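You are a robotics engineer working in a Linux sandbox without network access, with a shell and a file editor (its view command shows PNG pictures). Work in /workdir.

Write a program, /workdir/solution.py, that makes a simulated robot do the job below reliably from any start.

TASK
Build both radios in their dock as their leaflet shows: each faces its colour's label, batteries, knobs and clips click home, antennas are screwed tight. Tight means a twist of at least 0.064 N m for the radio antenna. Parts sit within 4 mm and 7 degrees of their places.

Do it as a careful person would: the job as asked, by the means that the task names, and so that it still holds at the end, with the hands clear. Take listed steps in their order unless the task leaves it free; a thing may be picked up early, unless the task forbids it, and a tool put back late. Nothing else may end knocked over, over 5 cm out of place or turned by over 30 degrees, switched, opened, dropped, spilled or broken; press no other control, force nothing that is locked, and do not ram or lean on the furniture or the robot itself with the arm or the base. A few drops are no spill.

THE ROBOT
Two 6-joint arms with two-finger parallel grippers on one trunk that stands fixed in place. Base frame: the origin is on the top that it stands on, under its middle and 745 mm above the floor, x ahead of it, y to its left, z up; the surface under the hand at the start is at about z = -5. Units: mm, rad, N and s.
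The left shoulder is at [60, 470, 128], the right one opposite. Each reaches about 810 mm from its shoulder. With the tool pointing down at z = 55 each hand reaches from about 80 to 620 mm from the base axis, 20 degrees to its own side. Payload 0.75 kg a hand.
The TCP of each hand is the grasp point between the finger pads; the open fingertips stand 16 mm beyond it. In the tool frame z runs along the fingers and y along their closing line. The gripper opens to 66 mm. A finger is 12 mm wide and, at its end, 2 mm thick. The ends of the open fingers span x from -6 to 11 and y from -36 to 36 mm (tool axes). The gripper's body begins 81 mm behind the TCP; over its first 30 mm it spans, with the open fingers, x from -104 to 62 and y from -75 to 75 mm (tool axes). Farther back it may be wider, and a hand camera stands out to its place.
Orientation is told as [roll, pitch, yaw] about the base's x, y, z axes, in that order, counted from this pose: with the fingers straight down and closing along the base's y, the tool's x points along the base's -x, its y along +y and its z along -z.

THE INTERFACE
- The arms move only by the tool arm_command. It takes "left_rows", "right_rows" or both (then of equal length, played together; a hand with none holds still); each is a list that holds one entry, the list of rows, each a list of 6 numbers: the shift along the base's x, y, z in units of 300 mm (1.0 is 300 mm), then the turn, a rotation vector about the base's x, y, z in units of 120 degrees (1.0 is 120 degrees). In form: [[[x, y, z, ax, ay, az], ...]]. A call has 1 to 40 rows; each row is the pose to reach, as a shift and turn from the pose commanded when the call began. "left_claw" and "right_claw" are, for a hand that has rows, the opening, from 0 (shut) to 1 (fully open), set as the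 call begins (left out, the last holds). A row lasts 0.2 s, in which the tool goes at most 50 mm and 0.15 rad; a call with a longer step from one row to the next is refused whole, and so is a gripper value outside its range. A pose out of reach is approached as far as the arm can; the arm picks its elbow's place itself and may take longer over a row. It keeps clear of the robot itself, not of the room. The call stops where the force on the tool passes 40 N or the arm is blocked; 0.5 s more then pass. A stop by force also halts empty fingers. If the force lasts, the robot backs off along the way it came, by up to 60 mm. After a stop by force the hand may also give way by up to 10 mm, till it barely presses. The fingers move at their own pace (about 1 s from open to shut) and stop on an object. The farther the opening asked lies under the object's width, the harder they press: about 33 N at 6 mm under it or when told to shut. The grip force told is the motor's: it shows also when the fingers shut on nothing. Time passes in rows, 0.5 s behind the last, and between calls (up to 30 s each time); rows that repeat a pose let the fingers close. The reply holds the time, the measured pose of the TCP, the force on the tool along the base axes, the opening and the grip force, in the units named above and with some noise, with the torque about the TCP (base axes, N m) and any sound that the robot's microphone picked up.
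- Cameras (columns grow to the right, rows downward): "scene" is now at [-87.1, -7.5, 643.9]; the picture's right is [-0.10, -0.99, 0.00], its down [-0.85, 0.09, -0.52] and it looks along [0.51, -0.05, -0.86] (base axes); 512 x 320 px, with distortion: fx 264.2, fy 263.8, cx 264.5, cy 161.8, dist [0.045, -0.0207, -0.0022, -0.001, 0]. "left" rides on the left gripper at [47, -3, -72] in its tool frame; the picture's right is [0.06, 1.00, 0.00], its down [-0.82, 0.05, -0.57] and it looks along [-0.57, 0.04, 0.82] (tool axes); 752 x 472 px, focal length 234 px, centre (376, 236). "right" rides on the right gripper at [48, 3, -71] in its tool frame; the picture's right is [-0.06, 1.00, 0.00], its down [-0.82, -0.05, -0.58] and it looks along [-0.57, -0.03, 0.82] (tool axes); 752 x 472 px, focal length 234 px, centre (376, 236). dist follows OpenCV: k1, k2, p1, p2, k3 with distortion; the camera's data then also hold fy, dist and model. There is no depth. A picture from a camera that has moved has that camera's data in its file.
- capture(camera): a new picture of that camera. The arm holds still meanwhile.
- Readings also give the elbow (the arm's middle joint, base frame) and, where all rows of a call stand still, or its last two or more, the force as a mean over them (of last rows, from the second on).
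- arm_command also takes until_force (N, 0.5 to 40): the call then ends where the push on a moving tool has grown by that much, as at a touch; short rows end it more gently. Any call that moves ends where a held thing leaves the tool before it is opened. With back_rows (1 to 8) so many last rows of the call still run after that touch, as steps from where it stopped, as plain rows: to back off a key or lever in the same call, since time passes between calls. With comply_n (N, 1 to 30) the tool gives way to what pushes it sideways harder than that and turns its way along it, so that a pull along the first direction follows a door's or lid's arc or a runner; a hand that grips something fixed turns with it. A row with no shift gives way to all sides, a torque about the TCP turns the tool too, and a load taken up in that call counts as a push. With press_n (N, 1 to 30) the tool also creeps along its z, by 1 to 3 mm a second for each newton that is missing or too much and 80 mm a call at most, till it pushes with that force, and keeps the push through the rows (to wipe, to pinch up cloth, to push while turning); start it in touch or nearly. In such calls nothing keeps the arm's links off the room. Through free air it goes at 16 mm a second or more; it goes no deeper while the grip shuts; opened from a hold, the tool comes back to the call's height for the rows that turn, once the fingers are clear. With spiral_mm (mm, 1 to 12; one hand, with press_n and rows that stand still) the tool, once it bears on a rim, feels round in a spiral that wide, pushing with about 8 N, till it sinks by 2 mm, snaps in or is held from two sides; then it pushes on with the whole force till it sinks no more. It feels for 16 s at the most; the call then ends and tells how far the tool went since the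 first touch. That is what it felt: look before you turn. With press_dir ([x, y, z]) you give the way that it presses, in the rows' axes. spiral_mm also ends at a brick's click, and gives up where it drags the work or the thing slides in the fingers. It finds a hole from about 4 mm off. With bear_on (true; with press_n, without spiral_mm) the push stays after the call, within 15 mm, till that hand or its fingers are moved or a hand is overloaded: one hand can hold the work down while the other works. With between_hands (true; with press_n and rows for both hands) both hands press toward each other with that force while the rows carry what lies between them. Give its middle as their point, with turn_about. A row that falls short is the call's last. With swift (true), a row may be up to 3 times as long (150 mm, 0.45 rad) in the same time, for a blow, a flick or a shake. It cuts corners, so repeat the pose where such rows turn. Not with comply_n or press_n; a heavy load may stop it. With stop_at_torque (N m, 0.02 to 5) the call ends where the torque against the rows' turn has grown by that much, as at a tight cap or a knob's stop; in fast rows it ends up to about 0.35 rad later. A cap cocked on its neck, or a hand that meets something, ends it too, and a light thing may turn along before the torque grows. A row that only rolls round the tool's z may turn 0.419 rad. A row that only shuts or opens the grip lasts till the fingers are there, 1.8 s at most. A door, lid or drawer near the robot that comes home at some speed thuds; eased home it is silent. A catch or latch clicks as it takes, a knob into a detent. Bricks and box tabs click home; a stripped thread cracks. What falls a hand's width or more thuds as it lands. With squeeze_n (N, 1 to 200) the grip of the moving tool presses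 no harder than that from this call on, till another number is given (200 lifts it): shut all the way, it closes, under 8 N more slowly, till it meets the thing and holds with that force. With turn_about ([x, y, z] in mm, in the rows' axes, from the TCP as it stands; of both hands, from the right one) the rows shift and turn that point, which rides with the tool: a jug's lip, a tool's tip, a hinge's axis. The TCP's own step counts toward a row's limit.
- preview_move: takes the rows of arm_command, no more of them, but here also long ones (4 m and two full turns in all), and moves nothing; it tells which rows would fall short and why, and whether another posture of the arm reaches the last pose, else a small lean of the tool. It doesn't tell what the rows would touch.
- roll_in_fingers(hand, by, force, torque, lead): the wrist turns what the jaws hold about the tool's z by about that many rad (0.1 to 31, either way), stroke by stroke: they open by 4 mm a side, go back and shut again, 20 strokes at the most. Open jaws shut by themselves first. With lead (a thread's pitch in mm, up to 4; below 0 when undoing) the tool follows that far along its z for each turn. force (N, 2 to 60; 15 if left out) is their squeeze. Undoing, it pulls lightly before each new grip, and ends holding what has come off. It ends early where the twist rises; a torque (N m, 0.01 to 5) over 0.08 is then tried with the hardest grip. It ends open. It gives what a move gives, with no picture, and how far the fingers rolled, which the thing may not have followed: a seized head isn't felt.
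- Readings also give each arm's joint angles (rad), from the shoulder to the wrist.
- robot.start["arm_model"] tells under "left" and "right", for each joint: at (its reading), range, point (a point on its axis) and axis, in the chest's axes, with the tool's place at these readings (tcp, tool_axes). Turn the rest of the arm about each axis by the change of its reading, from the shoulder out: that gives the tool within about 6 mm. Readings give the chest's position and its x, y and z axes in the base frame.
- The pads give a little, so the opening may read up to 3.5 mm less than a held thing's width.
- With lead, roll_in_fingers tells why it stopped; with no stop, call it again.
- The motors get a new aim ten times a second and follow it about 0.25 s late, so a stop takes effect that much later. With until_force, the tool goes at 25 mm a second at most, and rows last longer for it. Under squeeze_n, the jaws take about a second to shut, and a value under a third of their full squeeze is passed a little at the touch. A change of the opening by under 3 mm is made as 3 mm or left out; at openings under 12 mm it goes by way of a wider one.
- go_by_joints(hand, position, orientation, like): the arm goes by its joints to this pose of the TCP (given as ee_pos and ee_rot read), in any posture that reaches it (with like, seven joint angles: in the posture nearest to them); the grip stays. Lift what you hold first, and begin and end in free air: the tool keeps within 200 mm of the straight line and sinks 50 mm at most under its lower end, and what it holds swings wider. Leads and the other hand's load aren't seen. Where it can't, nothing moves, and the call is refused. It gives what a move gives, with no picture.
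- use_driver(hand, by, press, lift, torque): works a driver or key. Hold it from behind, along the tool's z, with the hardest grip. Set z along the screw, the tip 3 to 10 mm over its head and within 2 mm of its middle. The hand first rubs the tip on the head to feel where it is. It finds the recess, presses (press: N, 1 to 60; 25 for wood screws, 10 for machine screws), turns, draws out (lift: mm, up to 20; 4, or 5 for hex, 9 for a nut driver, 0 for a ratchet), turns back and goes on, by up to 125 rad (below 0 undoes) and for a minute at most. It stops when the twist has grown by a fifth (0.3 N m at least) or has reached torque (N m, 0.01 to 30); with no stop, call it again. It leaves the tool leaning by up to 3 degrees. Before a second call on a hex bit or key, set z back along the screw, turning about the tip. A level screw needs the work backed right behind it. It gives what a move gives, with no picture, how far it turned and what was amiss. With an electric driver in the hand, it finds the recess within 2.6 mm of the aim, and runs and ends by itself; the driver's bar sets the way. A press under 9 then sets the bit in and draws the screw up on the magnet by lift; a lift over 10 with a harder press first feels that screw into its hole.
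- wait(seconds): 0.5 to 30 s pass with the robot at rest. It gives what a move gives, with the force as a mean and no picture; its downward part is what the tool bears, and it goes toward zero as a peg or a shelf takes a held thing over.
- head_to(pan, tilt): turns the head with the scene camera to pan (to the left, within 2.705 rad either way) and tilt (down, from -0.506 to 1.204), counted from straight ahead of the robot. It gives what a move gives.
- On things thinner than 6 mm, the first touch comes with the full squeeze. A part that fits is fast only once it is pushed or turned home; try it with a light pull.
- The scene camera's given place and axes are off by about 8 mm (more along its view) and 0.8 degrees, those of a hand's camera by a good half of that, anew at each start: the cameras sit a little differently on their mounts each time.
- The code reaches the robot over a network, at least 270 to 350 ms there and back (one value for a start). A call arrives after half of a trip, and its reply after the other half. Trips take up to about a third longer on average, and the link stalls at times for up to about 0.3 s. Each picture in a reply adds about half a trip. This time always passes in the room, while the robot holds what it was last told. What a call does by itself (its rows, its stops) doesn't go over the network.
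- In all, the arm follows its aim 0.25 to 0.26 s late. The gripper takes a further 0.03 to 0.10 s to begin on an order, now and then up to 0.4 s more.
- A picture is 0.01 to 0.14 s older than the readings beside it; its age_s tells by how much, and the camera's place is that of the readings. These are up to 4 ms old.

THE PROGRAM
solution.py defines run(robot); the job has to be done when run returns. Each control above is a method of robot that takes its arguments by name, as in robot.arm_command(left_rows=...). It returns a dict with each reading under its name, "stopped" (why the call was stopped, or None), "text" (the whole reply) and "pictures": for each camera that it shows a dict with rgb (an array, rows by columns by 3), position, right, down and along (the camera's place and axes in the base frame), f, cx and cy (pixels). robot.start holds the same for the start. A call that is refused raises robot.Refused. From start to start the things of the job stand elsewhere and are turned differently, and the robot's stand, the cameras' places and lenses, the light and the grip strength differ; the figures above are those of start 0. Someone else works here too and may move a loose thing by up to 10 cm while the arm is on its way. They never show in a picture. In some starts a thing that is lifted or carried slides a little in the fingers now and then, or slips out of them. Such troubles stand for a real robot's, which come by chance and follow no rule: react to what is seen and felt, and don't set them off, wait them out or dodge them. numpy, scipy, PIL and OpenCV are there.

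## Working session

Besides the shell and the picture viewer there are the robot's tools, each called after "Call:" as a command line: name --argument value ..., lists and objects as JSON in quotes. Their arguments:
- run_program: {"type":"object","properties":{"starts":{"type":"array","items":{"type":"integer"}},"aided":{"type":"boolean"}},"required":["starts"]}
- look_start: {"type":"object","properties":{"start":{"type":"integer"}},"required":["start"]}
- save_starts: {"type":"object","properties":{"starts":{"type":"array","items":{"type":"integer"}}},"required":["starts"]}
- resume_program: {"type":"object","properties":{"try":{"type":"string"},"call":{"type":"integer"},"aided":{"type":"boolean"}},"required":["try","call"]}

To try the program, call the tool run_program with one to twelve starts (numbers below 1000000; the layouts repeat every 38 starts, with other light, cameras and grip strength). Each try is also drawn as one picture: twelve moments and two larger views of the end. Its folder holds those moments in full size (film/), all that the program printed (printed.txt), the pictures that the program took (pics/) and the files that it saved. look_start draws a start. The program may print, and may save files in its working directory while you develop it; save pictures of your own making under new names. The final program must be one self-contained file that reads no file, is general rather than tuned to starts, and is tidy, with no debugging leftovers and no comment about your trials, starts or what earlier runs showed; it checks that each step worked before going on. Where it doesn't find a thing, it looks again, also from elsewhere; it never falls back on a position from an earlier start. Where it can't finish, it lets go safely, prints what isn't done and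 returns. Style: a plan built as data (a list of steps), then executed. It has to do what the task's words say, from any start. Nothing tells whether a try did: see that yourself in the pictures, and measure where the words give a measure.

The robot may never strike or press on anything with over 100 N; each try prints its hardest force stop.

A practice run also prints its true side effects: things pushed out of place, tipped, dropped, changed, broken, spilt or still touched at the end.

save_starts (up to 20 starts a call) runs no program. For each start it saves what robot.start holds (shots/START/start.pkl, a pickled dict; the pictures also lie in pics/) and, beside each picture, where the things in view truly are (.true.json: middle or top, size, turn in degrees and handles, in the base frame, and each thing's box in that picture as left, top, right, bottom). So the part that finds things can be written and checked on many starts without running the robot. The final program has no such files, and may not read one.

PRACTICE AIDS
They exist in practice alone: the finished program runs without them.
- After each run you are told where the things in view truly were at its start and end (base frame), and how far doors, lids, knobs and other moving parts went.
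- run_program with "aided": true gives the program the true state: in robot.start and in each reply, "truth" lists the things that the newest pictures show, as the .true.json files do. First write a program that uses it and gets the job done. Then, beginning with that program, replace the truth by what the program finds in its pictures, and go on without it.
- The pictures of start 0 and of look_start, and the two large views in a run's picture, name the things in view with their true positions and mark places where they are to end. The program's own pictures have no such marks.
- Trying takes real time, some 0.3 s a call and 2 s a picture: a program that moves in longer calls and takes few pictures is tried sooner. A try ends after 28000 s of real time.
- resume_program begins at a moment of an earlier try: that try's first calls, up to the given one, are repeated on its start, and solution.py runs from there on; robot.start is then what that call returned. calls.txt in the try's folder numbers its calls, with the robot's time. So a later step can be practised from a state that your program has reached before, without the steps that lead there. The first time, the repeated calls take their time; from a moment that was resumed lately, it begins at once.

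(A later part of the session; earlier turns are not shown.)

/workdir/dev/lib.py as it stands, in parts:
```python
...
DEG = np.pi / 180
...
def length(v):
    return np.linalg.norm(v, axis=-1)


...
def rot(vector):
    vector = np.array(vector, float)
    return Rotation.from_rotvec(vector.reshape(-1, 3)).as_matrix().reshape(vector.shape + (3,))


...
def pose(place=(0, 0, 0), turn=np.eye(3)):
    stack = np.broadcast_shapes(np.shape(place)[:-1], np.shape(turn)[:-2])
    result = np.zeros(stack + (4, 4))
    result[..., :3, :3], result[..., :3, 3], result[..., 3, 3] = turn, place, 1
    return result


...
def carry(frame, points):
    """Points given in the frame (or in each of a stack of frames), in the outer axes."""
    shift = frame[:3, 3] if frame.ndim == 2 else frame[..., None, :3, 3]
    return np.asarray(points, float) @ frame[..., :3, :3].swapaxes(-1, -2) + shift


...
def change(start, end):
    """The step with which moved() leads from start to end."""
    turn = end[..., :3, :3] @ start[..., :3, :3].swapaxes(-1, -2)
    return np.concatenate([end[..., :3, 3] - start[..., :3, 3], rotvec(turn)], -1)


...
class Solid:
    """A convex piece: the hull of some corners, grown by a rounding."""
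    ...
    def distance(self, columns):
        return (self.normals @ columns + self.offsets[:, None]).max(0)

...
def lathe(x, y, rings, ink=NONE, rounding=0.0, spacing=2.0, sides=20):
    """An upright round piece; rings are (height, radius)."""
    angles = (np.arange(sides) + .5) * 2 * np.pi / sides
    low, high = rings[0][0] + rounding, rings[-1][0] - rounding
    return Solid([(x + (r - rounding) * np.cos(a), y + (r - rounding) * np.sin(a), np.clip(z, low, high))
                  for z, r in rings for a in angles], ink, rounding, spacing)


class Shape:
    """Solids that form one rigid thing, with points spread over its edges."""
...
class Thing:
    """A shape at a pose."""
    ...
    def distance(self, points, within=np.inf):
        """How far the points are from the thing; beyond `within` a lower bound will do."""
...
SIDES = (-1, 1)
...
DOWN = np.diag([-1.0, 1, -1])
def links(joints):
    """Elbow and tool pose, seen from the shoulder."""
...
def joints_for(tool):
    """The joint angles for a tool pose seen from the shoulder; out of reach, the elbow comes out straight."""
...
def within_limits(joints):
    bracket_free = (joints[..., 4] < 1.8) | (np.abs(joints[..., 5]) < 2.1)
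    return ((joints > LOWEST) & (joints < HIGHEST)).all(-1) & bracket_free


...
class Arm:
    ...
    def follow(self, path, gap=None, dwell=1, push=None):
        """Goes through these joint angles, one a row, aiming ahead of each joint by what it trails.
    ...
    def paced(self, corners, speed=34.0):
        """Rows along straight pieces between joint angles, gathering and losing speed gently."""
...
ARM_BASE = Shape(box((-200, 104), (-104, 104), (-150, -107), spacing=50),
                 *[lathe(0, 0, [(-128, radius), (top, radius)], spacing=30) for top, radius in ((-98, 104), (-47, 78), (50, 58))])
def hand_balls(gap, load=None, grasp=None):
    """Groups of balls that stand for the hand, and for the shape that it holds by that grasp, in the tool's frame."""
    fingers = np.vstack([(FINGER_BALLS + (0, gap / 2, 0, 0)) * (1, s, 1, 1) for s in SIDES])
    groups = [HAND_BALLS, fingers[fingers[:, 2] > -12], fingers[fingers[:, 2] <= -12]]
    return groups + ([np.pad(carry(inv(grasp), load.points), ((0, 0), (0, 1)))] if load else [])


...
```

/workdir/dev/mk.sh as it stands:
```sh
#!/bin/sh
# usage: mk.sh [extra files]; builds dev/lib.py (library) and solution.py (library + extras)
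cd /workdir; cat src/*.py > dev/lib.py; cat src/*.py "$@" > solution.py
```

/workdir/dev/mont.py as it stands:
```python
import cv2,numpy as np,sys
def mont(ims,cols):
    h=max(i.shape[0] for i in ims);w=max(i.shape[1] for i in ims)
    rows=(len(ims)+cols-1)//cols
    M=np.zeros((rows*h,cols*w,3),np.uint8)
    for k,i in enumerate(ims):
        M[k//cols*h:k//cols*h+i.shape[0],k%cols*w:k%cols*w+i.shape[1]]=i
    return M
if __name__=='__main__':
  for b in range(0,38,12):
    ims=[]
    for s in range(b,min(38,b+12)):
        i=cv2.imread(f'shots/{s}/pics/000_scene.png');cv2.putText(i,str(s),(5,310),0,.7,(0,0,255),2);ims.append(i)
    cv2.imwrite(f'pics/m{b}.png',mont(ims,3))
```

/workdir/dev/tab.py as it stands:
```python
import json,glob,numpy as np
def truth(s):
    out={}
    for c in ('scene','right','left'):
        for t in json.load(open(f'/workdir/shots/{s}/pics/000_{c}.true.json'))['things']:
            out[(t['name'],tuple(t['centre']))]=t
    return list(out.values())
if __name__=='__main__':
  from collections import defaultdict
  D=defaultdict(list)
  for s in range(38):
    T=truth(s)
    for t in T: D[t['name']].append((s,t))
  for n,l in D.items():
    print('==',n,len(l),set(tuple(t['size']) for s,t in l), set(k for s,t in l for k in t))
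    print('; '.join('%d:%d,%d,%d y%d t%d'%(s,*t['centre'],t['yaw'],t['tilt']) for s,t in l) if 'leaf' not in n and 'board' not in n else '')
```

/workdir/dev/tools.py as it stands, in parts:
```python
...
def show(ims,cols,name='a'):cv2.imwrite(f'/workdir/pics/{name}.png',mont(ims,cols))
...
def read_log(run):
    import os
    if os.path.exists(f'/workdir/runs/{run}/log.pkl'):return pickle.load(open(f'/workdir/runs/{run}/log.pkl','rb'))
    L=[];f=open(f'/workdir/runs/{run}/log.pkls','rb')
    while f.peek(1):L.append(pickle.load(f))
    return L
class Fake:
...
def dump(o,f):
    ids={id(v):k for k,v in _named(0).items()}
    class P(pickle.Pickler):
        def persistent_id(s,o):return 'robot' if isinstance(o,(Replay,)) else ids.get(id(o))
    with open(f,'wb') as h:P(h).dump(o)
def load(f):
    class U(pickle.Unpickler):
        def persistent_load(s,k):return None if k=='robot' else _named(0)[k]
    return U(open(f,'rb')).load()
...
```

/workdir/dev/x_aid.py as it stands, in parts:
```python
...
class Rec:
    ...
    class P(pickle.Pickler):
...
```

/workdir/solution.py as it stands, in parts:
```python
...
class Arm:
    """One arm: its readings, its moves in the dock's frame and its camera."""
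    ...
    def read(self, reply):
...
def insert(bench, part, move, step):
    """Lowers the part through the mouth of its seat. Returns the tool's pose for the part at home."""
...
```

View /workdir/pics/a.png

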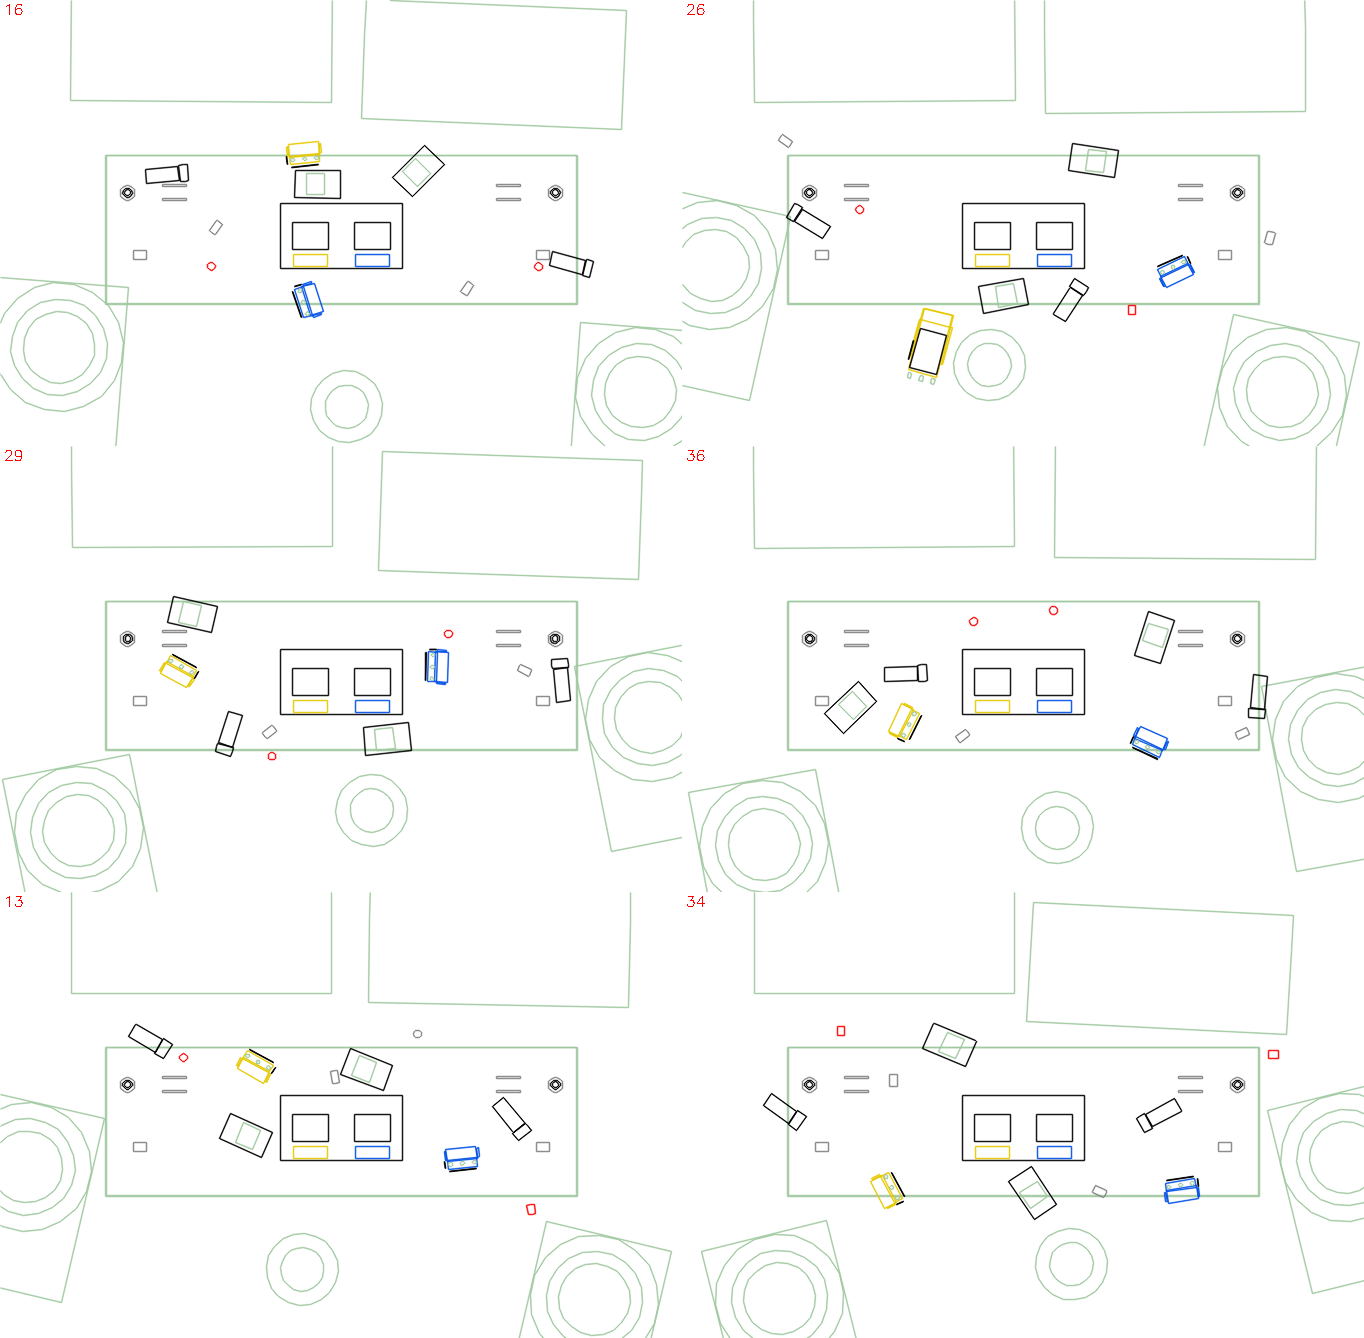

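```bash
cd /workdir && tail -42 runs/030_start29/trace.txt | cut -c1-170; grep -n -B3 -A1 'did not get' runs/030_start15/trace.txt runs/030_start34/trace.txt | cut -c1-200 | head -50
```

```text
  #417 yellow body 0.75 true (-51.7 -0.9 20.5) err (0.3 0.2 -0.5) tilt 0/1
  entered (1.3 0.2 3.3) (0.7 -0.7 2.8)
  lowered (1.1 0.2 2 0.2 -0.4 0.2) (-1.3 2 3.6)
  pressed 12 0 (1 0.7 1.9 0.1 -0.5 0.4) (0.8 -0.8 8.6)
  pressed 20 0 (0.1 0.2 1.8 0.1 -0.9 0.6) (4.9 -6.3 18.1)
  [422 arm_command] heard: snap
  pressed 28 1 (-0.4 0.1 1 0 -0.8 0.6) (3.4 -5.1 22.7)
  #426 clip 0.91 true (-51.1 12.2 69.5) err (0.4 0 -0.3) tilt 0/1
cpu 99.1
saved state9.pkl at call 426
== clip 1 right 76.17 (250 -37.7 -7.4) (0 -1 0.3) lean [2, 2] (24, 30, 5.5)
  #429 clip 1.00 true (357.6 -28.5 -7.1) err (0.8 0.6 0.1) tilt 72/72
  confirm 0.95 91.16 
trim 5 (0.4 -0.5 -13.4) (0.1 0.2 0.1)
! the fingers did not get to the clip
!! the fingers did not get to the clip
== clip 1 right 95.29 (250 -37.7 -7.4) (0 -1 0.3) lean [2, 2] (24, 30, 5.5)
  #443 clip 1.00 true (357.6 -28.5 -7.1) err (0.8 0.7 0.2) tilt 72/72
  confirm 0.94 90.81 
trim 5 (2.9 -2.2 -7.9) (-0.2 -0.2 0.1)
! the fingers did not get to the clip
!! the fingers did not get to the clip
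== clip 1 right 114.5 (250 -37.7 -7.4) (0 -1 0.3) lean [2, 2] (24, 30, 5.5)
  #459 clip 0.99 true (357.6 -28.5 -7.1) err (0.8 0.6 0.3) tilt 72/72
  confirm 0.94 90.97 
trim 5 (0.2 0.4 -12.9) (0.3 0.7 0.2)
! the fingers did not get to the clip
!! the fingers did not get to the clip
== clip 1 right 134.09 (250 -37.7 -7.4) (0 -1 0.3) lean [2, 2] (24, 30, 5.5)
  #472 clip 0.99 true (357.6 -28.5 -7.1) err (0.9 0.5 0.4) tilt 72/72
  confirm 0.94 91.17 
trim 5 (0 -0.3 -12.2) (0.3 0.2 -0.3)
! the fingers did not get to the clip
!! the fingers did not get to the clip
== clip 1 right 153.64 (250 -37.7 -7.4) (0 -1 0.3) lean [2, 2] (24, 30, 5.5)
  #485 clip 1.00 true (357.6 -28.5 -7) err (0.9 0.5 0.4) tilt 72/72
  confirm 0.94 90.87 
trim 5 (0.8 -0.3 -11.8) (0.2 0.4 -0.3)
! the fingers did not get to the clip
!! the fingers did not get to the clip
FAILED 9 the fingers did not get to the clip
peak MB 511 cpu 107.19
runs/030_start15/trace.txt-64-  #141 battery 0.94 true (-108.5 75.1 8.2) err (-0.2 0.4 0.7) tilt 90/90
runs/030_start15/trace.txt-65-  confirm 0.69 194.63 
runs/030_start15/trace.txt-66-trim 5 (-1.4 -1.3 -5.6) (-0.6 1 0)
runs/030_start15/trace.txt:67:! the fingers did not get to the battery
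runs/030_start15/trace.txt:68:!! the fingers did not get to the battery
runs/030_start15/trace.txt-69-== battery -1 left 55.3 (-214.9 27.7 7.4) (-0.3 -1 0) lean [15, 15] (48, 60, 1.5)
--
runs/030_start34/trace.txt-217-  confirm 0.92 26.28 -0.65
runs/030_start34/trace.txt-218-trim 5 (-10.2 -2.3 -22.7) (-0.7 0.3 0.9)
runs/030_start34/trace.txt-219-trim 5 (-24.2 -2 -36.9) (-0.7 0.3 0.9)
runs/030_start34/trace.txt:220:! the fingers did not get to the red knob
runs/030_start34/trace.txt:221:!! the fingers did not get to the red knob
runs/030_start34/trace.txt-222-== red knob 1 right 44.06 (225 -50 -0.3) (0 0 1) lean [38, 52] (14.2, 26.2, 1.5)
--
runs/030_start34/trace.txt-224-  confirm 0.93 28.16 -0.34
runs/030_start34/trace.txt-225-trim 5 (-28.7 1 -37.4) (-39.5 -0.9 -47.8)
runs/030_start34/trace.txt-226-trim 5 (-40.9 1.1 -53.2) (-39.5 -0.9 -47.8)
runs/030_start34/trace.txt:227:! the fingers did not get to the red knob
runs/030_start34/trace.txt:228:!! the fingers did not get to the red knob
runs/030_start34/trace.txt-229-== red knob 1 right 54.88 (225 -50 -0.3) (0 0 1) lean [46, 45] (14.2, 20.2, 4.5)
```

```bash
cd /workdir && cat > /tmp/t.py <<'E'
import sys;sys.path.insert(0,'dev')
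from tools import *
for run,a,b in (('030_start29',430,441),):
    L=read_log(run);arm=Arm(Fake(L[0][2]),1)
    for n in range(a,b):
        k,kw,o=L[n]
        if k=='capture':continue
        arm.read(o);print(n,arm.joints,arm.force,o['right_ee_pos'],o['stopped'],o['time_s'],np.array(kw['right_rows'][0][-1][:3])*300)
    print(o['text'])
E
python /tmp/t.py | cut -c1-250; grep -n -E '#[0-9]+ red' runs/030_start34/trace.txt | head; grep -rl preview dev/*.py runs/*/solution.py 2>/dev/null | head
```

```text
430 [ 0.89 -0.48  2.66  0.08  0.97  0.98] [1.2 0.4 2.7] [149.1, -341.1, 49.2] None 979.2 [ -4.78  -0.09 -33.19]
431 [ 0.89 -0.48  2.67  0.07  0.97  0.99] [1.8 2.4 0.1] [150.4, -341.6, 48.9] None 980.5 [2.84 1.81 2.8 ]
432 [ 0.89 -0.47  2.68  0.07  0.94  0.98] [0.  1.3 3.7] [150.2, -340.8, 44.5] None 981.6 [ -2.68  -1.17 -21.  ]
433 [ 0.89 -0.46  2.68  0.07  0.94  0.98] [0.5 0.  3.6] [150.3, -340.7, 44.4] None 982.6 [ 0.3  -0.26 -8.85]
434 [ 0.89 -0.46  2.68  0.07  0.94  0.98] [-0.3 -0.6  2.8] [150.3, -340.7, 44.4] None 983.6 [ -0.58  -0.85 -10.52]
435 [ 0.89 -0.46  2.68  0.07  0.94  0.98] [0.8 0.6 3. ] [150.3, -340.7, 44.4] None 984.7 [ -0.54  -0.78 -10.37]
436 [ 0.89 -0.46  2.68  0.07  0.94  0.98] [-0.5  1.   3.2] [150.3, -340.7, 44.4] None 985.7 [ -0.54  -0.78 -10.37]
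437 [ 0.89 -0.46  2.68  0.07  0.94  0.98] [0.5 0.2 2.5] [150.3, -340.7, 44.4] None 986.6 [ -0.54  -0.78 -10.37]
438 [ 0.89 -0.46  2.68  0.07  0.94  0.98] [0.6 1.4 3.9] [150.3, -340.7, 44.4] None 987.6 [ -0.54  -0.78 -10.37]
439 [ 0.89 -0.46  2.67  0.07  0.94  0.98] [-1.1 -0.4  0.4] [150.0, -340.7, 44.2] None 989.0 [1.08 0.73 1.2 ]
440 [ 0.89 -0.46  2.68  0.07  0.94  0.98] [ 0.2 -0.4 -0.1] [150.1, -340.9, 44.1] None 990.4 [0. 0. 0.]
time_s: 990.4
left_ee_pos: [266.8, 468.9, 304.9]
left_ee_rot: [-0.005, -0.012, -0.002]
left_wrist_force: [3.0, -0.1, 2.8]
left_mean force: [4.17, -0.33, 2.67]
left_moment: [0.02, -0.21, 0.02]
left_finger_gap: 41.8
left_finger_force: 0.0
left_joint angles: [0.0, -0.475, 0.0, 1.766, 0.005, 1.838, 0.0]
left_elbow: [-23.9, 469.9, 422.0]
right_ee_pos: [150.1, -340.9, 44.1]
right_ee_rot: [0.017, 0.053, -0.131]
right_wrist_force: [0.2, -0.4, -0.1]
right_mean force: [0.12, -0.13, 0.65]
right_moment: [0.02, 0.04, -0.03]
right_finger_gap: 36.5
right_finger_force: 0.1
right_joint angles: [0.892, -0.463, 0.0, 2.676, 0.068, 0.942, 0.983]
right_elbow: [9.1, -532.8, 422.9]
right joints allow a turn about the tool's z of: [0.698, -3.142]
chest position: [0.0, 0.2, 127.9]
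chest axes: [[1.0, 0.0, 0.0], [0.0, 1.0, 0.0], [0.0, 0.0, 1.0]]
head pan, tilt: [-0.072, 1.049]
188:  #425 red knob 0.99 true (-294.7 148.3 -3.1) err (-0.2 0.2 0.9) tilt 90/86
191:  #432 red knob 0.97 moved (-0.3 0 0.4 0 -1.6 0) true (-232.6 -6.1 44.7) err (-1.2 0 0.5) tilt 93/91
194:  #441 red knob 0.99 true (-231.6 -5.9 7.5) err (-0.6 0 -0.5) tilt 90/90
197:  #449 red knob 0.62 moved (-0.3 0 -0.1 0 0.3 0.1) true (-172.4 -69.4 36) err (-0.2 1 -0.3) tilt 0/1
200:  #456 red knob 0.91 true (-176.8 -72.5 0) err (0.1 -0.2 -0.3) tilt 0/0
203:  #465 red knob 0.81 moved (-0.1 0 -0.8 0 -0.3 0) true (-31.1 -11.1 162) err (-0.1 0.1 0.4) tilt 2/3
205:  #467 red knob 0.85 moved (-0.5 0 0.8 0 -1.2 0) true (-28.6 -8.5 144) err (-0.2 -0.1 -0.4) tilt 1/2
211:  #475 red knob 0.70 true (-30.5 -10 131) err (-0.2 0.2 -1.4) tilt 0/2
216:  #484 red knob 1.00 true (394.8 118.6 -2.6) err (0 1.1 1.3) tilt 90/90
223:  #503 red knob 1.00 true (394.8 118.5 -2.6) err (0.1 1.1 1.3) tilt 90/89
```

```bash
cd /workdir && cat > dev/x_guard.py <<'E'

import pickle
def run(robot):
    arms=[Arm(robot,s) for s in SIDES]
    for a in arms:a.follow(a.paced([a.rest]),36)
    seed=int(abs(robot.start['right_ee_pos'][0]*10+robot.start['left_ee_pos'][1]*10));rng=np.random.default_rng(seed);out=[]
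    base=Thing(ARM_BASE)
    while len(out)<1300:
        a=arms[len(out)%2]
        r,th=rng.uniform(100,300),rng.uniform(-.5,1.9)*a.side
        t=pose((r*np.cos(th),r*np.sin(th),rng.uniform(-125,-40)),rot(rng.normal(size=3)*(.5,.5,0))@rot(Z*rng.uniform(-np.pi,np.pi))@DOWN)
        q=joints_for(t)
        if t[2,2]>-.2 or not within_limits(q):continue
        B=np.vstack(hand_balls(36));room=(base.distance(carry(t,B[:,:3]))-B[:,3]).min()
        if room<0 or (room>70 and q[2]<2.6 and rng.uniform()<.8):continue
        rows=change(links(a.joints+a.lead)[1],links(np.linspace(a.joints,q,5)[1:])[1])/np.repeat([300,120*DEG],3)
        try:o=robot.preview_move(**{a.name+'_rows':[rows.tolist()]});o={k:v for k,v in o.items() if k!='pictures'}
        except robot.Refused as e:o={'text':'REFUSED '+str(e)}
        out.append((a.side,q,room,o))
    pickle.dump(out,open('guard.pkl','wb'))
E
sh dev/mk.sh dev/x_guard.py
```

```text
(no output)
```

Call:
run_program --starts '[29,26]' --aided true

```text
start 29: the program ran to its end; ended at 381 s after 1302 calls; force stops 0; side effects: none; picture: runs/031_start29/film.png
truly, at the start (base frame, mm): yellow radio body middle [280.0, 262.0, 62.0], turned 50.0 degrees; blue radio body middle [206.0, -150.0, 62.0], turned 167.0 degrees; battery pack middle [366.0, 222.0, 11.0], turned -24.0 degrees; grey channel knob middle [156.0, 137.0, 10.0], turned -152.0 degrees; red volume knob middle [117.0, 141.0, 1.0], turned -144.0 degrees; belt clip middle [165.0, 202.0, 6.0], turned -118.0 degrees; radio antenna middle [348.0, 332.0, 45.0], turned -101.0 degrees; battery pack middle [108.0, -47.0, 11.0], turned -5.0 degrees; grey channel knob middle [174.0, -286.0, 10.0], turned -36.0 degrees; red volume knob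 middle [255.0, -177.0, 11.0], turned -108.0 degrees; belt clip middle [147.0, -341.0, 6.0], turned 84.0 degrees; radio antenna middle [214.0, -344.0, 45.0], turned -101.0 degrees; radio leaflet middle [423.0, -312.0, 125.0], turned -103.0 degrees; sauce pump leaflet middle [564.0, 167.0, 125.0], turned -101.0 degrees
truly, at the end (base frame, mm): yellow radio body middle [280.0, 262.0, 62.0], turned 50.0 degrees; blue radio body middle [206.0, -150.0, 62.0], turned 167.0 degrees; battery pack middle [366.0, 222.0, 11.0], turned -24.0 degrees; grey channel knob middle [156.0, 137.0, 10.0], turned -152.0 degrees; red volume knob middle [117.0, 141.0, 1.0], turned -144.0 degrees; belt clip middle [165.0, 202.0, 6.0], turned -118.0 degrees; radio antenna middle [348.0, 332.0, 45.0], turned -101.0 degrees; battery pack middle [108.0, -47.0, 11.0], turned -5.0 degrees; grey channel knob middle [174.0, -286.0, 10.0], turned -36.0 degrees; red volume knob middle [255.0, -177.0, 11.0], turned -108.0 degrees; belt clip middle [147.0, -341.0, 6.0], turned 84.0 degrees; radio antenna middle [214.0, -344.0, 45.0], turned -101.0 degrees; radio leaflet middle [423.0, -312.0, 125.0], turned -103.0 degrees

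start 26: the program ran to its end; ended at 466 s after 1302 calls; force stops 0; side effects: none; picture: runs/031_start26/film.png
truly, at the start (base frame, mm): yellow radio body middle [10.0, 101.0, 13.0], turned -92.0 degrees; blue radio body middle [211.0, -260.0, 62.0], turned 128.0 degrees; battery pack middle [114.0, 2.0, 11.0], turned -157.0 degrees; grey channel knob middle [281.0, 400.0, 0.0], turned -20.0 degrees; red volume knob middle [199.0, 259.0, 12.0], turned -156.0 degrees; belt clip middle [163.0, 336.0, 7.0], turned 161.0 degrees; radio antenna middle [208.0, 344.0, 46.0], turned -77.0 degrees; battery pack middle [358.0, -92.0, 11.0], turned -176.0 degrees; grey channel knob middle [298.0, -397.0, 0.0], turned -93.0 degrees; red volume knob middle [136.0, -205.0, 0.0], turned 102.0 degrees; belt clip middle [131.0, -105.0, 3.0], turned 70.0 degrees; radio antenna middle [358.0, -330.0, 46.0], turned -77.0 degrees; sauce pump leaflet middle [472.0, 279.0, 126.0], turned -77.0 degrees; radio leaflet middle [556.0, -183.0, 126.0], turned -77.0 degrees
truly, at the end (base frame, mm): yellow radio body middle [10.0, 101.0, 13.0], turned -92.0 degrees; blue radio body middle [211.0, -260.0, 62.0], turned 128.0 degrees; battery pack middle [114.0, 2.0, 11.0], turned -157.0 degrees; grey channel knob middle [281.0, 400.0, 0.0], turned -20.0 degrees; red volume knob middle [199.0, 259.0, 12.0], turned -156.0 degrees; belt clip middle [163.0, 336.0, 7.0], turned 161.0 degrees; radio antenna middle [208.0, 344.0, 46.0], turned -77.0 degrees; battery pack middle [358.0, -92.0, 11.0], turned -176.0 degrees; grey channel knob middle [298.0, -397.0, 0.0], turned -93.0 degrees; red volume knob middle [136.0, -205.0, 0.0], turned 102.0 degrees; belt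 clip middle [131.0, -105.0, 3.0], turned 70.0 degrees; radio antenna middle [358.0, -330.0, 46.0], turned -77.0 degrees; sauce pump leaflet middle [472.0, 279.0, 126.0], turned -77.0 degrees
```

```bash
cd /workdir; cat > /tmp/t.py <<'E'
import sys,re;sys.path.insert(0,'dev')
from tools import *
D=sum((pickle.load(open(f,'rb')) for f in glob.glob('runs/031_*/guard.pkl')),[])
print(Counter(re.sub(r'-?[\d.]+','N',d[3]['text'])[:330] for d in D).most_common(8))
print(D[0][3]);print([d[3] for d in D if 'meet' in d[3]['text']][:2])
E
python /tmp/t.py | cut -c1-3000
```

```text
[('every row is in reach', 1982), ('left hand would fall short: row N (row N: joint N at its end (N is at the shoulder); short by N mm and N rad; another posture of the arm reaches the last pose)', 117), ('right hand would fall short: row N (row N: joint N at its end (N is at the shoulder); short by N mm and N rad; another posture of the arm reaches the last pose)', 96), ("right hand would fall short: row N (row N: the arm would meet the robot's body; short by N mm and N rad; no clear posture reaches the last pose from here; it does with the tool turned by [N, N, N] rad about the base axes)", 81), ("left hand would fall short: row N (row N: the arm would meet the robot's body; short by N mm and N rad; no clear posture reaches the last pose from here; it does with the tool turned by [N, N, N] rad about the base axes)", 79), ("left hand would fall short: row N (row N: the arm would meet the robot's body; short by N mm and N rad; no clear posture reaches the last pose from here)", 71), ("right hand would fall short: row N (row N: the arm would meet the robot's body; short by N mm and N rad; no clear posture reaches the last pose from here)", 58), ('left hand would fall short: row N, N (row N: joint N at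 its end (N is at the shoulder); short by N mm and N rad; another posture of the arm reaches the last pose)', 43)]
{'stopped': None, 'text': 'left hand would fall short: row 4 (row 4: joint 6 at its end (1 is at the shoulder); short by 4.0 mm and 0.209 rad; another posture of the arm reaches the last pose)', 'left hand would fall short': 'row 4 (row 4: joint 6 at its end (1 is at the shoulder); short by 4.0 mm and 0.209 rad; another posture of the arm reaches the last pose)', 'truth': [{'name': 'yellow radio body', 'centre': [280.0, 262.0, 62.0], 'size': [56.0, 40.0, 118.0], 'yaw': 50.0, 'tilt': 0, 'foot_top_z': [3.0, 121.0]}, {'name': 'blue radio body', 'centre': [206.0, -150.0, 62.0], 'size': [56.0, 40.0, 118.0], 'yaw': 167.0, 'tilt': 0, 'foot_top_z': [3.0, 121.0]}, {'name': 'battery pack', 'centre': [366.0, 222.0, 11.0], 'size': [48.0, 16.0, 78.0], 'yaw': -24.0, 'tilt': 90, 'foot_top_z': [3.0, 19.0]}, {'name': 'grey channel knob', 'centre': [156.0, 137.0, 10.0], 'size': [15.0, 15.0, 22.0], 'yaw': -152.0, 'tilt': 90, 'foot_top_z': [2.0, 17.0]}, {'name': 'red volume knob', 'centre': [117.0, 141.0, 1.0], 'size': [15.0, 15.0, 17.0], 'yaw': -144.0, 'tilt': 0, 'foot_top_z': [-7.0, 10.0]}, {'name': 'belt clip', 'centre': [165.0, 202.0, 6.0], 'size': [30.0, 21.0, 68.0], 'yaw': -118.0, 'tilt': 72, 'foot_top_z': [-14.0, 27.0]}, {'name': 'radio antenna', 'centre': [348.0, 332.0, 45.0], 'size': [15.0, 15.0, 85.0], 'yaw': -101.0, 'tilt': 0, 'foot_top_z': [3.0, 88.0]}, {'name': 'battery pack', 'centre': [108.0, -47.0, 11.0], 'size': [48.0, 16.0, 78.0], 'yaw': -5.0, 'tilt': 90, 'foot_top_z': [3.0, 19.0]}, {'name': 'grey channel knob', 'centre': [174.0, -286.0, 10.0], 'size': [15.0, 15.0, 22.0], 'yaw': -36.0, 'tilt': 90, 'foot_top_z': [2.0, 17.0]}, {'name': 'red volume knob', 'centre':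 [255.0, -177.0, 11.0], 'size': [15.0, 15.0, 17.0], 'yaw': -108.0, 'tilt': 0, 'foot_top_z': [3.0, 20.0]}, {'name': 'belt clip', 'centre': [147.0, -341.0, 6.0], 'size': [30.0, 21.0, 68.0], 'yaw': 84.0, 'tilt': 72, 'foot_top_z': [-14.0, 27.0]}, {'name': 'radio antenna', 'centre': [214.0, -344.0, 45.0], 'size': [15.0, 15.0, 85.0], 'yaw': -101.0, 'tilt': 0, 'foot_top_z': [3.0, 88.0]}, {'name': 'radio leaflet', 'centre': [423.0, -312.0, 125.0], 'size': [420.0, 193.0, 265.0], 'yaw': -103.0, 'tilt': 0, 'foot_top_z': [-7.0, 258.0]}]}
[{'stopped': None, 'text': "left hand would fall short: row 4 (row 4: the arm would meet the robot's body; short by 28.0 mm and 2.409 rad; no clear posture reaches the last pose from here; it does with the tool turned by [-0.087, 0.175, -0.175] rad about the base axes)", 'left hand would fall short': "row 4 (row 4: the arm would meet the robot's body; short by 28.0 mm and 2.409 rad; no clear posture reaches the last pose from here; it does with the tool turned by [-0.087, 0.175, -0.175] rad about the base axes)", 'truth': [{'name': 'yellow radio body', 'centre': [280.0, 262.0, 62.0], 'size': [56.0, 40.0, 118.0], 'yaw': 50.0, 'tilt': 0, 'foot_top_z': [3.0, 121.0]}, {'name': 'blue radio body', 'centre': [206.0, -150.0, 62.0], 'size': [56.0, 40.0, 118.0], 'yaw': 167.0, 'tilt': 0, 'foot_top_z': [3.0, 121.0]}, {'name': 'battery pack', 'centre': [366.0, 222.0, 11.0], 'size': [48.0, 16.0, 78.0], 'yaw': -24.0, 'tilt': 90, 'foot_top_z': [3.0, 19.0]}, {'name': 'grey channel knob', 'centre': [156.0, 137.0, 10.0], 'size': [15.0, 15.0, 22.0], 'yaw': -152.0, 'tilt': 90, 'foot_top_z': [2.0, 17.0]}, {'name': 'red volume knob', 'centre': [117.0, 141.0, 1.0], 'size': [15.0, 15.0, 17.0], 'yaw': -144.0, 'tilt': 0, 'foot_top_z': [-7.0, 10.0]}, {'name': 'belt clip', 'centre':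 [165.0, 202.0, 6.0], 'size': [30.0, 21.0, 68.0], 'yaw': -118.0, 'tilt': 72, 'foot_top_z': [-14.0, 27.0]}, {'name': 'radio antenna', 'centre': [348.0, 332.0, 45.0], 'size': [15.0, 15.0, 85.0], 'yaw': -101.0, 'tilt': 0, 'foot_top_z': [3.0, 88.0]}, {'name': 'battery pack', 'centre': [108.0, -47.0, 11.0], 'size': [48.0, 16.0, 78.0], 'yaw': -5.0, 'tilt': 90, 'foot_top_z': [3.0, 19.0]}, {'name': 'grey channel knob', 'centre': [174.0, -286.0, 10.0], 'size': [15.0, 15.0, 22.0], 'yaw': -36.0, 'tilt': 90, 'foot_top_z': [2.0, 17.0]}, {'name': 'red volume knob', 'centre': [255.0, -177.0, 11.0], 'size': [15.0, 15.0, 17.0], 'yaw': -108.0, 'tilt': 0, 'foot_top_z': [3.0, 20.0]}, {'name': 'belt clip', 'centre': [147.0, -341.0, 6.0], 'size': [30.0, 21.0, 68.0], 'yaw': 84.0, 'tilt': 72, 'foot_top_z': [-14.0, 27.0]}, {'name': 'radio antenna', 'centre': [214.0, -344.0, 45.0], 'size': [15.0, 15.0, 85.0], 'yaw': -101.0, 'tilt': 0, 'foot_top_z': [3.0, 88.0]}, {'name': 'radio leaflet', 'centre': [423.0, -312.0, 125.0], 'size': [420.0, 193.0, 265.0], 'yaw': -103.0, 'tilt': 0, 'foot_top_z': [-7.0, 258.0]}]}, {'stopped': None, 'text': "left hand would fall short: row 4 (row 4: the arm would meet the robot's body; short by 10.0 mm and 1.309 rad; another posture of the arm reaches the last pose)", 'left hand would fall short': "row 4 (row 4: the arm would meet the robot's body; short by 10.0 mm and 1.309 rad; another posture of the arm reaches the last pose)", 'truth': [{'name': 'yellow radio body', 'centre': [280.0, 262.0, 62.0], 'size': [56.0, 40.0, 118.0], 'yaw': 50.0, 'tilt': 0, 'foot_top_z': [3.0, 121.0]}, {'name': 'blue radio body', 'centre': [206.0, -150.0, 62.0], 'size': [56.0, 40.0, 118.0], 'yaw': 167.0, 'tilt': 0, '
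```

```bash
cd /workdir && cat > dev/t_g.py <<'E'
import sys,re;sys.path.insert(0,'dev')
from tools import *
D=sum((pickle.load(open(f,'rb')) for f in glob.glob('/workdir/runs/031_*/guard.pkl')),[])
print(Counter(re.findall(r'joint \d at its end|meet the robot|in reach|$',d[3]['text'])[0] for d in D))
E=[d for d in D if 'at its end' in d[3]['text']]
D=[d for d in D if 'in reach' in d[3]['text'] or 'meet the' in d[3]['text']]
Q=np.array([d[1] for d in D]);bad=np.array(['meet' in d[3]['text'] for d in D]);room=np.array([d[2] for d in D]);T=links(Q)[1]
short=np.array([[float(x) for x in (re.findall(r'short by ([\d.]+) mm and ([\d.]+)',d[3]['text']) or [(0,0)])[0]] for d in D])
if __name__=='__main__':
  print(np.round(np.array([d[1] for d in E[:14]]),2))
  for a in range(0,80,5):
    m=(room>=a)&(room<a+5);print(a,m.sum(),bad[m].sum())
  print((room>80).sum(),bad[room>80].sum())
  B=np.vstack(hand_balls(36));base=Thing(ARM_BASE);d=base.distance(carry(T,B[:,:3]))-B[:,3]
  for i in np.flatnonzero(bad&(room>22))[:50]:
    k=d[i].argmin();print(Q[i],'%.0f'%room[i],B[k],carry(T[i],B[k,:3]).round(),short[i])
E
python dev/t_g.py
```

```text
Counter({'in reach': 1982, 'meet the robot': 308, 'joint 6 at its end': 299, '': 6, 'joint 4 at its end': 5})
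[[ 0.56 -0.38  2.65 -0.78  0.7  -2.88]
 [ 0.96 -0.25  2.49  0.07  1.04 -2.32]
 [-1.97 -0.3   2.41  0.1   1.31  1.98]
 [ 0.46 -0.32  2.8  -1.52  0.58 -1.85]
 [-1.96  0.32  2.14  0.56  1.48  2.14]
 [-1.03 -0.1   2.39  0.29  0.93  2.25]
 [-1.34  0.05  2.27  0.13  1.37  1.93]
 [ 0.3   0.28  2.33 -0.4   1.49 -2.87]
 [ 1.46 -0.5   2.57 -0.27  1.16 -1.57]
 [-0.94  0.3   2.19  0.66  1.32  2.29]
 [-0.48  0.32  2.56  1.2   1.38  2.46]
 [ 1.02 -0.33  2.48 -0.19  1.37 -2.24]
 [-0.38  0.17  2.66  1.56  1.09  2.75]
 [ 1.43 -0.41  2.68  0.41  0.46 -2.14]]
0 162 97
5 157 81
10 154 56
15 179 40
20 181 19
25 159 8
30 160 4
35 150 1
40 156 0
45 128 1
50 143 0
55 115 0
60 127 0
65 131 0
70 20 0
75 28 0
140 1
[-1.62  0.32  2.33  0.46  1.34  1.42] 34 [ -2.  -20.5  16.    0. ] [  84. -138. -117.] [38.    2.55]
[ 1.07  0.47  2.26 -0.55  1.67 -1.74] 31 [-26.33 -23.07 -36.     0.  ] [ 133.  116. -100.] [19.    2.16]
[-0.35 -0.23  2.47 -0.08  1.42 -0.21] 28 [ -2.  -20.5  16.    0. ] [105. -76. -70.] [11.    0.02]
[-0.72  0.12  2.48  0.71  1.33  2.65] 25 [-22.  63. -85.  20.] [136. -90. -62.] [11.    1.15]
[-2.21  0.11  2.34  0.23  1.7   1.42] 25 [ -2.  -20.5  16.    0. ] [ -21. -100.  -34.] [28.    2.02]
[ 0.57 -0.32  2.49  0.19  1.39 -2.1 ] 28 [-22.  63. -85.  20.] [82. 65. 57.] [5.   0.04]
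[ 1.57  0.39  2.35 -0.81  1.41 -1.29] 46 [-104.   13. -115.   29.] [ -12.  179. -100.] [25.    1.85]
[ 0.99 -0.34  2.61 -0.47  1.38  0.35] 23 [ 27.6  44.8 -44.    0. ] [ 74.  69. -25.] [7.   0.05]
[-0.15 -0.11  2.41  0.03  1.52 -1.6 ] 22 [ 9.  20.5 16.   0. ] [ 99. -18. -50.] [13.    0.09]
[-0.33 -0.23  2.48  0.1   1.37 -1.3 ] 28 [ 19.12  37.8  -22.     0.  ] [102. -25. -22.] [4.   0.02]
[ 2.1  -0.1   2.4  -0.15  1.47  1.38] 28 [ 9. 18. 16.  0.] [-54. 131. -79.] [4.   0.02]
[ 1.74  0.66  1.71  0.06  1.78 -1.22] 138 [ 9.  20.5 16.   0. ] [ -52.  242. -112.] [27.    0.12]
[ 0.39 -0.34  2.73 -0.04  0.72  0.54] 25 [ 24.4 -43.2 -36.    0. ] [127.  18. -80.] [4. 0.]
[-0.46  0.11  2.4   0.32  1.62  0.58] 23 [  9.  -20.5  16.    0. ] [100.  14. -49.] [11.    0.09]
[ 0.62 -0.13  2.41  0.17  1.52 -2.17] 28 [-2.  20.5 16.   0. ] [ 67.  81. -48.] [18.    0.17]
[-0.51 -0.32  2.71  0.23  0.59 -2.17] 23 [-22.  63. -85.  20.] [110. -51. -41.] [6.   0.04]
[ 1.58 -0.07  2.41 -0.05  1.48 -0.17] 24 [-2. 18. 16.  0.] [ -8. 118. -74.] [4.   0.02]
[-2.38  0.11  2.52  1.05  0.93 -0.01] 37 [ 22. -63. -85.  20.] [ -84. -161.  -67.] [52.    1.76]
[ 1.05 -0.08  2.42 -0.09  1.5   2.63] 25 [ 3.5 18.  16.   0. ] [ 91.  92. -75.] [16.   0.1]
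[ 0.44  0.07  2.33 -0.01  1.64  2.67] 25 [ 9.  20.5 16.   0. ] [120.  39. -73.] [14.    0.14]
[ 0.52 -0.15  2.43  0.19  1.44  0.41] 31 [ -2. -18.  16.   0.] [ 93.  80. -67.] [4.   0.02]
[-0.97 -0.4   2.58  0.24  1.23  0.61] 22 [ 22. -63. -85.  20.] [ 49. -87.  27.] [8.   0.05]
[-0.13 -0.18  2.44 -0.05  1.52 -2.85] 26 [-104.  -13. -115.   29.] [111.  23. 103.] [16.    0.17]
[-1.68  0.19  2.28  0.01  1.72 -0.98] 23 [ -2.  -20.5  16.    0. ] [ -21. -122.  -75.] [11.    0.05]
[-0.65 -0.22  2.45  0.13  1.4  -1.6 ] 29 [  9.  -20.5  16.    0. ] [127. -74. -78.] [6.   0.04]
[1.14 0.08 2.38 0.34 1.64 0.16] 30 [  9.  -20.5  16.    0. ] [ -9. 107. -49.] [9.   0.04]
[-0.25 -0.29  2.48 -0.09  1.39 -0.99] 27 [ 15.33  32.67 -10.     0.  ] [ 97. -37. -25.] [15.    0.05]
[-1.38 -0.23  2.47  0.23  1.46  0.45] 24 [ 12.   -26.12   4.     0.  ] [ 47. -91. -41.] [17.    0.14]
```

```bash
cd /workdir && cat > /tmp/t.py <<'E'
import sys;sys.path.insert(0,'dev')
from t_g import *
from scipy.optimize import minimize
ok=short[:,1]<.5;T,Q,bad,room=T[ok],Q[ok],bad[ok],room[ok];short=short[ok]
near=room<45;T,Q,bad,room=T[near],Q[near],bad[near],room[near];short=short[near]
B=np.vstack(hand_balls(36));P=carry(T,B[:,:3]);R=length(P[...,:2]);H=P[...,2]
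W=np.einsum('nji,nkj->nki',rot(Z*Q[:,:1]),P)
grp=np.r_[[0]*21,[1]*6,[2]*4,[3],[4]*(len(B)-32)]
print(len(T),bad.sum())
# plot: radial-height of all balls for good samples (blue) and the nearest for bad (red)
ims=[]
for g in range(5):
    im=np.full((560,300,3),255,np.uint8)
    for i in np.flatnonzero(~bad):
        for r,h in zip((R-B[:,3])[i,grp==g],H[i,grp==g]):cv2.circle(im,(int(r*2-80),int(280-h*2)),1,(255,150,0),-1)
    d=(Thing(ARM_BASE).distance(P)-B[:,3])
    for i in np.flatnonzero(bad):
        k=d[i].argmin()
        if grp[k]==g:cv2.circle(im,(int((R[i,k]-B[k,3])*2-80),int(280-H[i,k]*2)),2,(0,0,255),-1)
    cv2.polylines(im,[np.array([(r*2-80,280-h*2) for r,h in ((104,-128),(104,-98),(78,-98),(78,-47),(58,-47),(58,50),(0,50))])],False,(0,0,0))
    cv2.putText(im,'rail cam wrist cam2 finger'.split()[g],(3,14),0,.5,(0,0,0));ims.append(im)
show(ims,5)
E
python /tmp/t.py
```

```text
Counter({'in reach': 1982, 'meet the robot': 308, 'joint 6 at its end': 299, '': 6, 'joint 4 at its end': 5})
1419 267
```

View /workdir/pics/a.png

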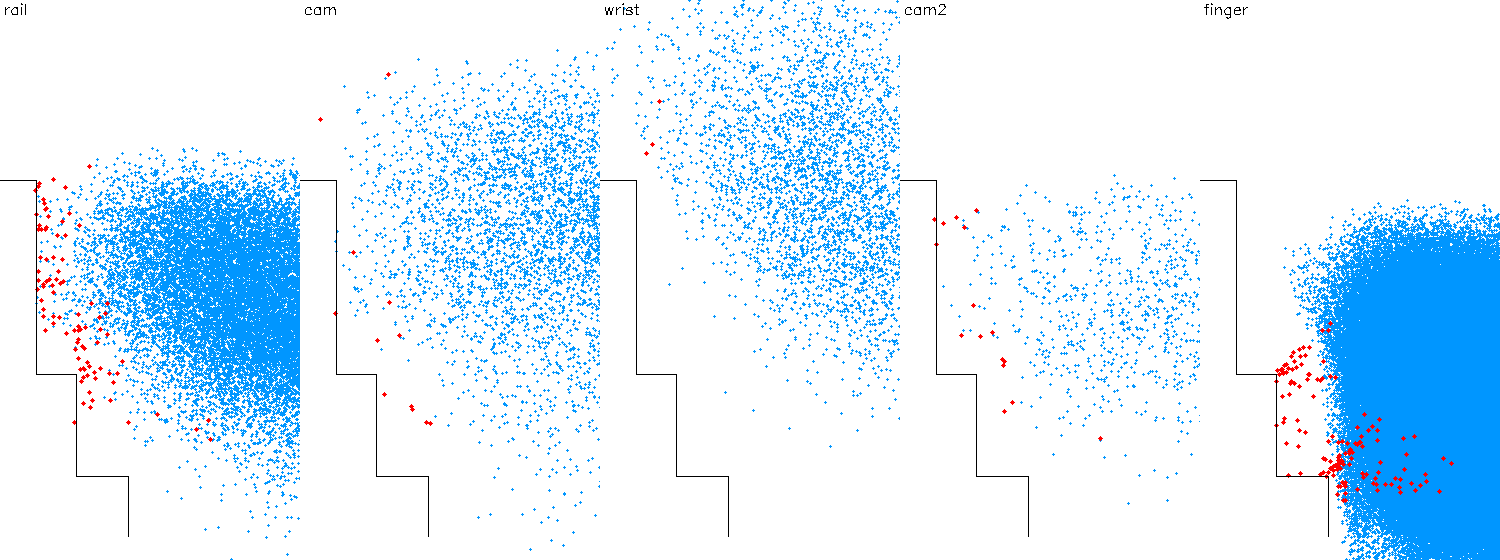

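```bash
cd /workdir && cat > /tmp/t.py <<'E'
import sys;sys.path.insert(0,'dev')
from t_g import *
ok=(short[:,1]<.5)&(room<45);T,Q,bad,room,short=T[ok],Q[ok],bad[ok],room[ok],short[ok]
B=np.vstack(hand_balls(36));P=carry(T,B[:,:3])
ring=lambda r,z:[(r*np.cos(a),r*np.sin(a),z) for a in np.arange(24)*np.pi/12]
res=[]
C={}
for r2,top in itertools.product((50,54,58,62),(25,50)):C[r2,top]=(Thing(Shape(lathe(0,0,[(-128,r2),(top,r2)],spacing=30))).distance(P)-B[:,3]).min(1)
for r,z,zb,w in itertools.product((72,78,84,90),(-54,-47),(-107,-98),(96,104)):
    S=Solid(list(itertools.product((-200,w),(-w,w),(-150,zb)))+ring(r,z),spacing=50)
    d=Thing(Shape(S)).distance(P)-B[:,3];dh,df=d[:,:32].min(1),d[:,32:].min(1)
    for k,c in C.items():
      for ex in (0,4,8):
        m=np.minimum(np.minimum(dh,df-ex),c);th=np.arange(-5,25);e=[((m<t)!=bad).sum() for t in th];res.append((min(e),th[np.argmin(e)],r,z,zb,w,k,ex,np.sort(m[bad])[-8:].round()))
for r in sorted(res,key=lambda r:r[0])[:8]:print(r)
for r in sorted([r for r in res if r[7]==0],key=lambda r:r[0])[:5]:print(r)
E
python /tmp/t.py
```

```text
Counter({'in reach': 1982, 'meet the robot': 308, 'joint 6 at its end': 299, '': 6, 'joint 4 at its end': 5})
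(np.int64(89), np.int64(3), 90, -47, -107, 96, (50, 25), 8, array([10., 10., 10., 10., 11., 12., 12., 17.]))
(np.int64(89), np.int64(3), 90, -47, -107, 96, (50, 50), 8, array([10., 10., 10., 10., 11., 12., 12., 17.]))
(np.int64(89), np.int64(3), 90, -47, -107, 96, (54, 25), 8, array([10., 10., 10., 10., 10., 12., 12., 17.]))
(np.int64(89), np.int64(3), 90, -47, -107, 96, (54, 50), 8, array([10., 10., 10., 10., 10., 12., 12., 17.]))
(np.int64(94), np.int64(2), 90, -47, -107, 96, (58, 25), 8, array([10., 10., 10., 10., 10., 12., 12., 17.]))
(np.int64(95), np.int64(2), 90, -47, -107, 96, (58, 50), 8, array([10., 10., 10., 10., 10., 12., 12., 17.]))
(np.int64(96), np.int64(2), 90, -47, -98, 96, (50, 25), 8, array([ 9.,  9., 10., 10., 10., 11., 12., 16.]))
(np.int64(96), np.int64(2), 90, -47, -98, 96, (50, 50), 8, array([ 9.,  9., 10., 10., 10., 11., 12., 16.]))
(np.int64(112), np.int64(9), 90, -54, -107, 96, (50, 25), 0, array([17., 18., 18., 19., 19., 20., 20., 21.]))
(np.int64(112), np.int64(9), 90, -54, -107, 96, (50, 50), 0, array([17., 18., 18., 19., 19., 20., 20., 21.]))
(np.int64(112), np.int64(5), 90, -47, -107, 96, (50, 25), 0, array([14., 15., 16., 17., 17., 18., 18., 18.]))
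(np.int64(112), np.int64(5), 90, -47, -107, 96, (50, 50), 0, array([14., 15., 16., 17., 17., 18., 18., 18.]))
(np.int64(112), np.int64(5), 90, -47, -98, 96, (50, 25), 0, array([14., 15., 16., 16., 17., 17., 18., 18.]))
```

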